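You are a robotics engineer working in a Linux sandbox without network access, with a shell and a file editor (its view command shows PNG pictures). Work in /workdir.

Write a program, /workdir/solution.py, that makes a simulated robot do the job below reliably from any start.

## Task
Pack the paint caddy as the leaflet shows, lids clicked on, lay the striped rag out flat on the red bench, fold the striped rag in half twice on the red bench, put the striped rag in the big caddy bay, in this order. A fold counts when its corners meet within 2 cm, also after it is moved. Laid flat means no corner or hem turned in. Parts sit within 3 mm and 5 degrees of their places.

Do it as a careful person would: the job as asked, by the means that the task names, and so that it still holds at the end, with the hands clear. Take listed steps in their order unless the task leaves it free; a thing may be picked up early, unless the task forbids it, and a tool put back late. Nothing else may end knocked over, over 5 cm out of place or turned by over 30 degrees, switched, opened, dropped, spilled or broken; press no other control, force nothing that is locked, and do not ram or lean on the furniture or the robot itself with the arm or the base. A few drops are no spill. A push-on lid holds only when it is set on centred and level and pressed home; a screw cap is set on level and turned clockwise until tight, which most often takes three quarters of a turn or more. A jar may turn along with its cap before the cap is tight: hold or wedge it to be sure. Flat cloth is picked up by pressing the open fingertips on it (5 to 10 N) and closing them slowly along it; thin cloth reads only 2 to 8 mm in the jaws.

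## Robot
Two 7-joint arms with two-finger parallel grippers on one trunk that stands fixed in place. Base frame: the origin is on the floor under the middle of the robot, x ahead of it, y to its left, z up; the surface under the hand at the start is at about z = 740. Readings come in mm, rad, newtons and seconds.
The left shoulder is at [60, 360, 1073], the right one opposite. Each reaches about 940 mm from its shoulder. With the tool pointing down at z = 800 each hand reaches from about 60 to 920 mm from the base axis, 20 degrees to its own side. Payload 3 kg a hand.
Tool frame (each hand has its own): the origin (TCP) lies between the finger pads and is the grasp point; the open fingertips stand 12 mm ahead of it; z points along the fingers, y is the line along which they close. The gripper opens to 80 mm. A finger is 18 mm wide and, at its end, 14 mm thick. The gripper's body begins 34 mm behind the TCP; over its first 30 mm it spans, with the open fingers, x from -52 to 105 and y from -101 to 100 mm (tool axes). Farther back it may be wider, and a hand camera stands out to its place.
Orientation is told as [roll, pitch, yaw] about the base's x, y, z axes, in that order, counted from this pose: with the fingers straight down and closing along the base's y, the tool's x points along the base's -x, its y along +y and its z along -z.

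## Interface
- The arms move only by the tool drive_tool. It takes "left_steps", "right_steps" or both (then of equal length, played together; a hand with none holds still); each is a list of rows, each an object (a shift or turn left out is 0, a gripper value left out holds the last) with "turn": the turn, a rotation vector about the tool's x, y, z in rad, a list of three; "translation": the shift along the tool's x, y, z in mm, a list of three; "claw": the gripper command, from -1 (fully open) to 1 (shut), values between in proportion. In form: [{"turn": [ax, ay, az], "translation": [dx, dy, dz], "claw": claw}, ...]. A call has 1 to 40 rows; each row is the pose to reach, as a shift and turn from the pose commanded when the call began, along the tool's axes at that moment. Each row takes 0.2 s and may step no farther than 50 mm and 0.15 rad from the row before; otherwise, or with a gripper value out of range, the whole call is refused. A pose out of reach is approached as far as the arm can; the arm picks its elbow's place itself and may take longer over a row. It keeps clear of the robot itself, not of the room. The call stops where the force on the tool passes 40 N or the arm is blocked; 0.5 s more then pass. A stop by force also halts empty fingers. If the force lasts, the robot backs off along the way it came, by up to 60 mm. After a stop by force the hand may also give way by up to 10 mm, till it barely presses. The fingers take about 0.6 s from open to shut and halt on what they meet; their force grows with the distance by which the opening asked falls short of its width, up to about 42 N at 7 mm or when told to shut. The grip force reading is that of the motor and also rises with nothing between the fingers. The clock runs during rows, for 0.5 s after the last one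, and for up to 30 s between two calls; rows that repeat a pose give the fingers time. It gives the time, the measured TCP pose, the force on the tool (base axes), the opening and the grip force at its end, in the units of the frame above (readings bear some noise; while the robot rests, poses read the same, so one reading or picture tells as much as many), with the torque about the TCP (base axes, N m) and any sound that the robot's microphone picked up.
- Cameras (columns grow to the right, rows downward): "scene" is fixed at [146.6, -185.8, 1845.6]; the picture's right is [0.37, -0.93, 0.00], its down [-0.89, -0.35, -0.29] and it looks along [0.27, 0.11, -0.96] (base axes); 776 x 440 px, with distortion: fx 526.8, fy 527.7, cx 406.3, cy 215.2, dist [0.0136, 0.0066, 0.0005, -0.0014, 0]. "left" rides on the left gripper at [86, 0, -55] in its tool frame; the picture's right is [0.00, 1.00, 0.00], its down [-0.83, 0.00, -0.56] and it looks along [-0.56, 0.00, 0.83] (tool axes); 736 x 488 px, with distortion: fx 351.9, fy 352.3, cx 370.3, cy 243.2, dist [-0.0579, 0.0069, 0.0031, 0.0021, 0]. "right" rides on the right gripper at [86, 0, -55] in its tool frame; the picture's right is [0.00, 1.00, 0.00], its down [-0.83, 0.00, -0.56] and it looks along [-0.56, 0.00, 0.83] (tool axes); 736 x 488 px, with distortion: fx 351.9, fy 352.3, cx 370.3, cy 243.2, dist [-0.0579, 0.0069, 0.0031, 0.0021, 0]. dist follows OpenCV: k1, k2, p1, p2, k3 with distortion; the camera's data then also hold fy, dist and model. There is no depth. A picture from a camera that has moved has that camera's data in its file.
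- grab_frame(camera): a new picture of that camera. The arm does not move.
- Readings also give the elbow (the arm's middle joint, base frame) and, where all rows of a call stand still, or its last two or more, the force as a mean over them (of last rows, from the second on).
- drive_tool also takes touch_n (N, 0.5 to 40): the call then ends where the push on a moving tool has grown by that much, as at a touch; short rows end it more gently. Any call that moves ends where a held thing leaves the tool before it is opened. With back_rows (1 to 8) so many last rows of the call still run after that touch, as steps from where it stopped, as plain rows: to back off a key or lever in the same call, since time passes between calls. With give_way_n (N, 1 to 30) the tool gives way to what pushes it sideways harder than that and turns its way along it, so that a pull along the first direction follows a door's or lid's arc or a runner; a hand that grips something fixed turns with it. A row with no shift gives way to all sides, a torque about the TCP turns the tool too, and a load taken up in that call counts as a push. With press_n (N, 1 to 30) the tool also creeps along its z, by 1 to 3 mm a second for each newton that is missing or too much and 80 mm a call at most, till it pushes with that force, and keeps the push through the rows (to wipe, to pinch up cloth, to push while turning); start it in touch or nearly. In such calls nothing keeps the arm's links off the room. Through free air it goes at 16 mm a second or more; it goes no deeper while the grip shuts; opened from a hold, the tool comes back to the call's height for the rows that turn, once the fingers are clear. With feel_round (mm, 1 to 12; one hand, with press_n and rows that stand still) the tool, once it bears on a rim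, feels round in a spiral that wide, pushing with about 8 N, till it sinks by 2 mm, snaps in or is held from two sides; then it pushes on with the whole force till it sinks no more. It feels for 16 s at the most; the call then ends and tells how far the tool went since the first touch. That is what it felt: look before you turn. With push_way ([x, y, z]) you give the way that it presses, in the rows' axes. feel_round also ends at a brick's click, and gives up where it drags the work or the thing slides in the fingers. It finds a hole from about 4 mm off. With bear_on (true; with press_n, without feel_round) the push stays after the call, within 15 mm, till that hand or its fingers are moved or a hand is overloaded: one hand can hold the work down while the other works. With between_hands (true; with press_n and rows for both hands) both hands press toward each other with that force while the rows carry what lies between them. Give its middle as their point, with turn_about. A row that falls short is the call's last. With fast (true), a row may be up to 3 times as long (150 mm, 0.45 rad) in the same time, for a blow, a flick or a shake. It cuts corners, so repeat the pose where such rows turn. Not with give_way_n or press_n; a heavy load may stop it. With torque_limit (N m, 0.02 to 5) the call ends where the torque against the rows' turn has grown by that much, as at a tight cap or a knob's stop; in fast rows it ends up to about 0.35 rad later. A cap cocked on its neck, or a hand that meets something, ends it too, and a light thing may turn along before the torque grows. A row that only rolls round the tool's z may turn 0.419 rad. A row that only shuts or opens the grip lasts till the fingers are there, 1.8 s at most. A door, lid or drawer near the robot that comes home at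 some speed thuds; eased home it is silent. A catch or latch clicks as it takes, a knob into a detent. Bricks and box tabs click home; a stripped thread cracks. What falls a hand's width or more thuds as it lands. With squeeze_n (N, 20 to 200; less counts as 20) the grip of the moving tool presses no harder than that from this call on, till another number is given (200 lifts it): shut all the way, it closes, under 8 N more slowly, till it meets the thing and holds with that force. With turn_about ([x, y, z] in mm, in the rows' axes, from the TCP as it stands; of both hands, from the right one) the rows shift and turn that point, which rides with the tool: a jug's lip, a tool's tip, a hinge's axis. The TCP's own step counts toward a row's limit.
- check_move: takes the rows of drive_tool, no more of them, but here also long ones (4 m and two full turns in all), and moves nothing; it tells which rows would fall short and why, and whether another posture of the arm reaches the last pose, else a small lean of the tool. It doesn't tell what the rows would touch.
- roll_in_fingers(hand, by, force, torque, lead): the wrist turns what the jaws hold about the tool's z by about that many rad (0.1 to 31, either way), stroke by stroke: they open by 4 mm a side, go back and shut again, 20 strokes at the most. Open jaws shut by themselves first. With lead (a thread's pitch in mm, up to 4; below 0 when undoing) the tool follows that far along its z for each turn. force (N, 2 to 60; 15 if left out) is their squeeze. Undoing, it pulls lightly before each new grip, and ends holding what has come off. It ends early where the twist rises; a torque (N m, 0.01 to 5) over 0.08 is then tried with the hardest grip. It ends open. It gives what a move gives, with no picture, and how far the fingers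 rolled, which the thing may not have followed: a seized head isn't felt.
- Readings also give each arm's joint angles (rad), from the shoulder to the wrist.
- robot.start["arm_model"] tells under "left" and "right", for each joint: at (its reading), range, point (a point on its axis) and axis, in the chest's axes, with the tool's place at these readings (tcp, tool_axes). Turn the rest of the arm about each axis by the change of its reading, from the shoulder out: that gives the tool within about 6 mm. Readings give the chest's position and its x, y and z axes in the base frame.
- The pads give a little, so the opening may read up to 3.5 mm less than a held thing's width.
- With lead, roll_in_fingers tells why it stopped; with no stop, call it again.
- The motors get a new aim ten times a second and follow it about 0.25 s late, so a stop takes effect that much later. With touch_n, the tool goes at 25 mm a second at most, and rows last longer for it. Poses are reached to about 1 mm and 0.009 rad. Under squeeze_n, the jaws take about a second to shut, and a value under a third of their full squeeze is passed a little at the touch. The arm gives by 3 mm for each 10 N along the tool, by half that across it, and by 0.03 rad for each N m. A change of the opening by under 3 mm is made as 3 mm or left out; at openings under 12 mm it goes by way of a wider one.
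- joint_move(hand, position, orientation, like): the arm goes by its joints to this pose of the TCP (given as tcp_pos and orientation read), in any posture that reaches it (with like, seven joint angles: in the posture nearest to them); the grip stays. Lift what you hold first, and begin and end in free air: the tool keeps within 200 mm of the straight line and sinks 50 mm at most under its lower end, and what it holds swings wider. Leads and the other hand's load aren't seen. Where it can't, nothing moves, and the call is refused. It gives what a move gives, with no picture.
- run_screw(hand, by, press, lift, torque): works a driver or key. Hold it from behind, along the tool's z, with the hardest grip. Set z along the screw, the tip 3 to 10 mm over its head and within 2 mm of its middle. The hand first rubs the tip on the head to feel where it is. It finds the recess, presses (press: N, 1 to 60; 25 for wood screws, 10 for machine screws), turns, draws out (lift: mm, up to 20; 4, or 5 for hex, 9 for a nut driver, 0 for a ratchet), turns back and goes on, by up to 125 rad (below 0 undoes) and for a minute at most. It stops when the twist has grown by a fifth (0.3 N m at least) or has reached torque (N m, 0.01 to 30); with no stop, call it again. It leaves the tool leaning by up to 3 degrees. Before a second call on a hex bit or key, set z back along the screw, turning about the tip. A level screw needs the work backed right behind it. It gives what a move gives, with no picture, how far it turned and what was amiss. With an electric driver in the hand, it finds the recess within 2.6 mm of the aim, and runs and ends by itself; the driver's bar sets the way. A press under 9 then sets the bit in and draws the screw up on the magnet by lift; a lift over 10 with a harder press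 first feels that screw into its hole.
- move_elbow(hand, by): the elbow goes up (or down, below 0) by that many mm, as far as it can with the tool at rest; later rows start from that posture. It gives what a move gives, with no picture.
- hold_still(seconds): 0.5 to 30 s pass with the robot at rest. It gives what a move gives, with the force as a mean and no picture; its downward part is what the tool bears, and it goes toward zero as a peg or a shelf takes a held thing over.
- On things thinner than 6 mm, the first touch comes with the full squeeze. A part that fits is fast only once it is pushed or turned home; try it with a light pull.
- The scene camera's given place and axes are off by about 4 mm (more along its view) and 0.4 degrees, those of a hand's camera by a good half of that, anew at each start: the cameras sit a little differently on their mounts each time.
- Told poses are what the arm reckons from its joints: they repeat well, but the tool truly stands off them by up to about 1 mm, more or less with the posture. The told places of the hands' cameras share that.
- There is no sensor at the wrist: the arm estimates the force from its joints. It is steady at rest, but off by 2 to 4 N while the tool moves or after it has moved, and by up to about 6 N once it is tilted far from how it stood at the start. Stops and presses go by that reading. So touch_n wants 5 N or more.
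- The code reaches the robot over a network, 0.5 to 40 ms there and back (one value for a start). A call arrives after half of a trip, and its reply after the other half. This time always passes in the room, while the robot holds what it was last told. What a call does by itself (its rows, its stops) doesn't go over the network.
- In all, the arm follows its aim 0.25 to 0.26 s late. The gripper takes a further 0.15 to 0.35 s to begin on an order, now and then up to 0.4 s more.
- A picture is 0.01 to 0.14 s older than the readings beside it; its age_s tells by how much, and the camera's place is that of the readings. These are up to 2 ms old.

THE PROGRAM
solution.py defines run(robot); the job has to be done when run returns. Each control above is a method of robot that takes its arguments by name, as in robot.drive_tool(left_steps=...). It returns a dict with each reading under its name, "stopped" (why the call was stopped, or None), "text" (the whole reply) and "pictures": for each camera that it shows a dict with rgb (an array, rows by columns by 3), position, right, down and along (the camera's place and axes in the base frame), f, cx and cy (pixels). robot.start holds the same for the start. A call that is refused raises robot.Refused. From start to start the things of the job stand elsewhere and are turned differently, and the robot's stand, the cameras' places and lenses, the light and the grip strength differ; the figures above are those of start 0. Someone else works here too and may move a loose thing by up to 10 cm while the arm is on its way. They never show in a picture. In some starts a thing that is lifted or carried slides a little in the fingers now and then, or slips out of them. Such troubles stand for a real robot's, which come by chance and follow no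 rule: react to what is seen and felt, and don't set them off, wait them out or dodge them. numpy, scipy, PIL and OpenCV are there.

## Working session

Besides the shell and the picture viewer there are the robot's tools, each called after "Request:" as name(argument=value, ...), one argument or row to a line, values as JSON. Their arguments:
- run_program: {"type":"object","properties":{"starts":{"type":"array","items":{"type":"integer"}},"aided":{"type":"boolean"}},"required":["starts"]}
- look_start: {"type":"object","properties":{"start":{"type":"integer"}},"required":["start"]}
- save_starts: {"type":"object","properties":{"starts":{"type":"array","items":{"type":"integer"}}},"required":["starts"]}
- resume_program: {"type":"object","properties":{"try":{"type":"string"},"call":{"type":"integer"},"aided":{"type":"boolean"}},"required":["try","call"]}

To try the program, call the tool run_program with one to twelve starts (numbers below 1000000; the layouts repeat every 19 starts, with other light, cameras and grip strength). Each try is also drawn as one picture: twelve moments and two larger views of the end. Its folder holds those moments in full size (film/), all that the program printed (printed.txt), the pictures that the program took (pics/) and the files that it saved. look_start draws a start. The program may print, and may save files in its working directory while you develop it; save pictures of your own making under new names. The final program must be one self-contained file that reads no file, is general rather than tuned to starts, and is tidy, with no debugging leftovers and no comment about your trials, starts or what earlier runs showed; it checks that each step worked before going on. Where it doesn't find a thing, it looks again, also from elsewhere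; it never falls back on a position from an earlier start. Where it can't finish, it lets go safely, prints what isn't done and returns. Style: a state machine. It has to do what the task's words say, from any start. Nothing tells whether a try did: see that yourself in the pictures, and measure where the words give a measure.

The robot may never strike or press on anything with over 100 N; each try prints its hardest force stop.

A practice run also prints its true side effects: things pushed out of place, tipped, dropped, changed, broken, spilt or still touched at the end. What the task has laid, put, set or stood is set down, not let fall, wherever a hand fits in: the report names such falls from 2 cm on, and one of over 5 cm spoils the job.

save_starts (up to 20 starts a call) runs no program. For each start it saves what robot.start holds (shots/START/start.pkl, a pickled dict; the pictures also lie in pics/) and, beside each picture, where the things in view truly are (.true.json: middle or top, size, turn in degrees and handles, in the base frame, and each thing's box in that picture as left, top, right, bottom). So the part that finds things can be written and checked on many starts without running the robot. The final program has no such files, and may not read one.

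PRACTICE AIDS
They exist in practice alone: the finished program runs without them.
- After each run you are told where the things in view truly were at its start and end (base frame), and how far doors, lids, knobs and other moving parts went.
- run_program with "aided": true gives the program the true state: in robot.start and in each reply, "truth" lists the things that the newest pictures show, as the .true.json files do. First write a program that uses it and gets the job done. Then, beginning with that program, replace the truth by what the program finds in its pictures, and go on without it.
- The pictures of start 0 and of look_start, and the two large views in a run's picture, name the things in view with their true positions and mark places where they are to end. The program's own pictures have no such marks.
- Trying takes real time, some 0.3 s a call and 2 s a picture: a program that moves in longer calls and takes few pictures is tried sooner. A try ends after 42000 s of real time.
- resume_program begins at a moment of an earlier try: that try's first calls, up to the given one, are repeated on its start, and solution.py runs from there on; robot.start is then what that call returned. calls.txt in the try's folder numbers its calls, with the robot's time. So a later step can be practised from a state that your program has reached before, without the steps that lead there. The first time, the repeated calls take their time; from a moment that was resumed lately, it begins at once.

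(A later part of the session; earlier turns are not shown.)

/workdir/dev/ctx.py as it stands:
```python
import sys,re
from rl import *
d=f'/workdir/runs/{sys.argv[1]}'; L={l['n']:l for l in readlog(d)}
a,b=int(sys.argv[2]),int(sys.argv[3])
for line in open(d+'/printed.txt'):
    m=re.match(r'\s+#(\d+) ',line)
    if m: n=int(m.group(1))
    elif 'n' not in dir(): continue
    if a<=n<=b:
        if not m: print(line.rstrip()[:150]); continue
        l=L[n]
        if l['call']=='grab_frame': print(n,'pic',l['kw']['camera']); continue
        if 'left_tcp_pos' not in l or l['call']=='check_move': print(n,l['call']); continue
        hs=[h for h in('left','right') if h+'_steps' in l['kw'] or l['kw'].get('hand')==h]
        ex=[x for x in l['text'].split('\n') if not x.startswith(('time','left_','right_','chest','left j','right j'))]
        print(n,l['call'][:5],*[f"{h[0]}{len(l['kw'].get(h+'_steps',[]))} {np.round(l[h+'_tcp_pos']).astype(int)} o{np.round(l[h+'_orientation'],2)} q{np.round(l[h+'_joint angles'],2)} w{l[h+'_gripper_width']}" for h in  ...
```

```bash
cd /workdir; for s in 105 109 95; do for n in $(grep -B1 "passed its limit at" runs/033_start$s/printed.txt | grep -o "^  #[0-9]*.*passed its limit" | awk '{print $1}' | tr -d '#'); do python3 dev/ctx.py 033_start$s $((n-2)) $n | cut -c1-330; echo; done; done
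```

```text
316 drive l10 [477 385 800] o[0. 0. 0.] q[-0.21  0.25  0.12  2.65 -0.13  0.25  0.04] w0.0  
317 drive l9 [428 441 755] o[0. 0. 0.] q[-0.3   0.35  0.03  2.73 -0.22  0.06 -0.05] w0.0  
318 drive l2 [428 441 754] o[0. 0. 0.] q[-0.29  0.36  0.03  2.73 -0.22  0.06 -0.05] w0.0 {'press_n': 5} stops so far: 1, the hardest at 60 N stopped in row 2 (left hand): the force on the tool passed its limit at 60 N (the readings are from after the stop); the commanded pose is now the measured one
Setback in SMOOTH_RAG: the move was stopped (stopped in row 2 (left hand): the force on the tool passed its limit at 60 N (the readings are from after
== RECOVER  2184

509 drive l2 [413 200 757] o[-0.01  0.   -2.78] q[ 0.02  0.39  0.25  2.66 -0.74  0.15 -1.8 ] w39.8 {'touch_n': 10} stops so far: 1, the hardest at 60 N
510 drive l3 [414 200 754] o[-0.01  0.   -2.78] q[ 0.04  0.4   0.23  2.65 -0.75  0.15 -1.79] w40.4 {'press_n': 8.0} stops so far: 1, the hardest at 60 N
511 drive l11 [414 200 754] o[-0.01  0.   -2.78] q[ 0.04  0.4   0.23  2.65 -0.75  0.15 -1.79] w39.8 {'press_n': 8.0} stops so far: 2, the hardest at 60 N stopped in row 1 (left hand): the force on the tool passed its limit at 53 N (the readings are from after the stop); the commanded pose is now the measured one
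Setback in HANG_RAG: the move was stopped (stopped in row 1 (left hand): the force on the tool passed its limit at 53 N (the readings are from after t
== RECOVER  3833

538 drive l2 [386 249 756] o[ 0.    0.   -2.77] q[ 0.06  0.34  0.08  2.78 -0.78  0.04 -1.85] w40.0 {'touch_n': 10} stops so far: 2, the hardest at 60 N
539 drive l3 [386 249 754] o[-0.    0.   -2.77] q[ 0.07  0.34  0.07  2.77 -0.78  0.04 -1.84] w40.0 {'press_n': 8.0} stops so far: 2, the hardest at 60 N
540 drive l11 [386 249 754] o[-0.01 -0.   -2.77] q[ 0.06  0.34  0.09  2.77 -0.78  0.05 -1.86] w40.0 {'press_n': 8.0} stops so far: 3, the hardest at 60 N stopped in row 4 (left hand): the force on the tool passed its limit at 53 N (the readings are from after the stop); the commanded pose is now the measured one
Setback in HANG_RAG: the move was stopped (stopped in row 4 (left hand): the force on the tool passed its limit at 53 N (the readings are from after t
== RECOVER  4210

462 drive l3 [706 141 798] o[ 0. -0.  0.] q[ 0.48  0.78 -0.17  1.65  0.17  0.72  0.23] w0.0  
463 drive l4 [633 227 798] o[0. 0. 0.] q[ 0.41  0.57 -0.17  2.06  0.18  0.53  0.1 ] w0.0  
464 drive l9 [642 226 754] o[0. 0. 0.] q[ 0.38  0.69 -0.15  1.99  0.2   0.48  0.09] w0.0  stops so far: 1, the hardest at 43 N stopped in row 6 (left hand): the force on the tool passed its limit at 43 N (the readings are from after the stop); the commanded pose is now the measured one
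Setback in SMOOTH_RAG: the move was stopped (stopped in row 6 (left hand): the force on the tool passed its limit at 43 N (the readings are from after
== RECOVER  3543

227 drive l2 [354 130 755] o[-0.   -0.   -2.99] q[ 0.5   0.35  0.07  2.73 -0.41  0.07 -2.02] w40.6 {'touch_n': 10} 
228 drive l3 [354 130 754] o[-0.01  0.   -2.99] q[ 0.51  0.36  0.06  2.73 -0.42  0.07 -2.01] w40.6 {'press_n': 8.0} 
229 drive l11 [354 129 755] o[-0.01  0.   -2.99] q[ 0.52  0.35  0.05  2.73 -0.42  0.07 -2.  ] w40.6 {'press_n': 8.0} stops so far: 1, the hardest at 52 N stopped in row 3 (left hand): the force on the tool passed its limit at 52 N (the readings are from after the stop); the commanded pose is now the measured one
Setback in HANG_RAG: the move was stopped (stopped in row 3 (left hand): the force on the tool passed its limit at 52 N (the readings are from after t
== RECOVER  1194
```

```bash
cd /workdir; ls; wc -l parts/*.py dev/*.py | tail -80
```

```text
dev
parts
pics
runs
shots
solution.py
start0
view
   223 parts/10_motion.py
   531 parts/20_sight.py
   280 parts/30_cell.py
   591 parts/40_pack.py
   155 parts/45_cloth.py
   605 parts/50_rag.py
    54 parts/90_main.py
    40 dev/base0.py
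    30 dev/cam.py
    34 dev/colstat.py
    16 dev/ctx.py
    22 dev/e1.py
   107 dev/e2.py
     4 dev/e3.py
    30 dev/e4.py
    46 dev/e4_016.py
    50 dev/e4_021.py
    24 dev/e5.py
    35 dev/e6.py
     4 dev/e7.py
     8 dev/ed.py
    48 dev/evalsight.py
    16 dev/lib.py
    31 dev/mksite.py
    16 dev/mont.py
    35 dev/rl.py
    50 dev/rx.py
    20 dev/s_f1.py
    23 dev/s_fold.py
    29 dev/spy.py
    10 dev/summ.py
    19 dev/t2.py
    17 dev/t_a.py
    15 dev/t_cal.py
    17 dev/t_confirm.py
    79 dev/t_dry.py
    14 dev/t_edge.py
    10 dev/t_f2.py
    14 dev/t_heap.py
    16 dev/t_hem.py
    14 dev/t_hold.py
    26 dev/t_mount.py
    20 dev/t_rag.py
    19 dev/t_rag2.py
    15 dev/t_sc.py
    13 dev/t_sc2.py
    14 dev/t_slide.py
    18 dev/t_survey.py
    20 dev/t_z.py
     8 dev/tail.py
    21 dev/v024.py
    11 dev/v031.py
    64 dev/v033.py
    13 dev/v_f2.py
    23 dev/v_span.py
    23 dev/v_spread.py
    10 dev/v_stow.py
    48 dev/x7.py
  3748 total
```

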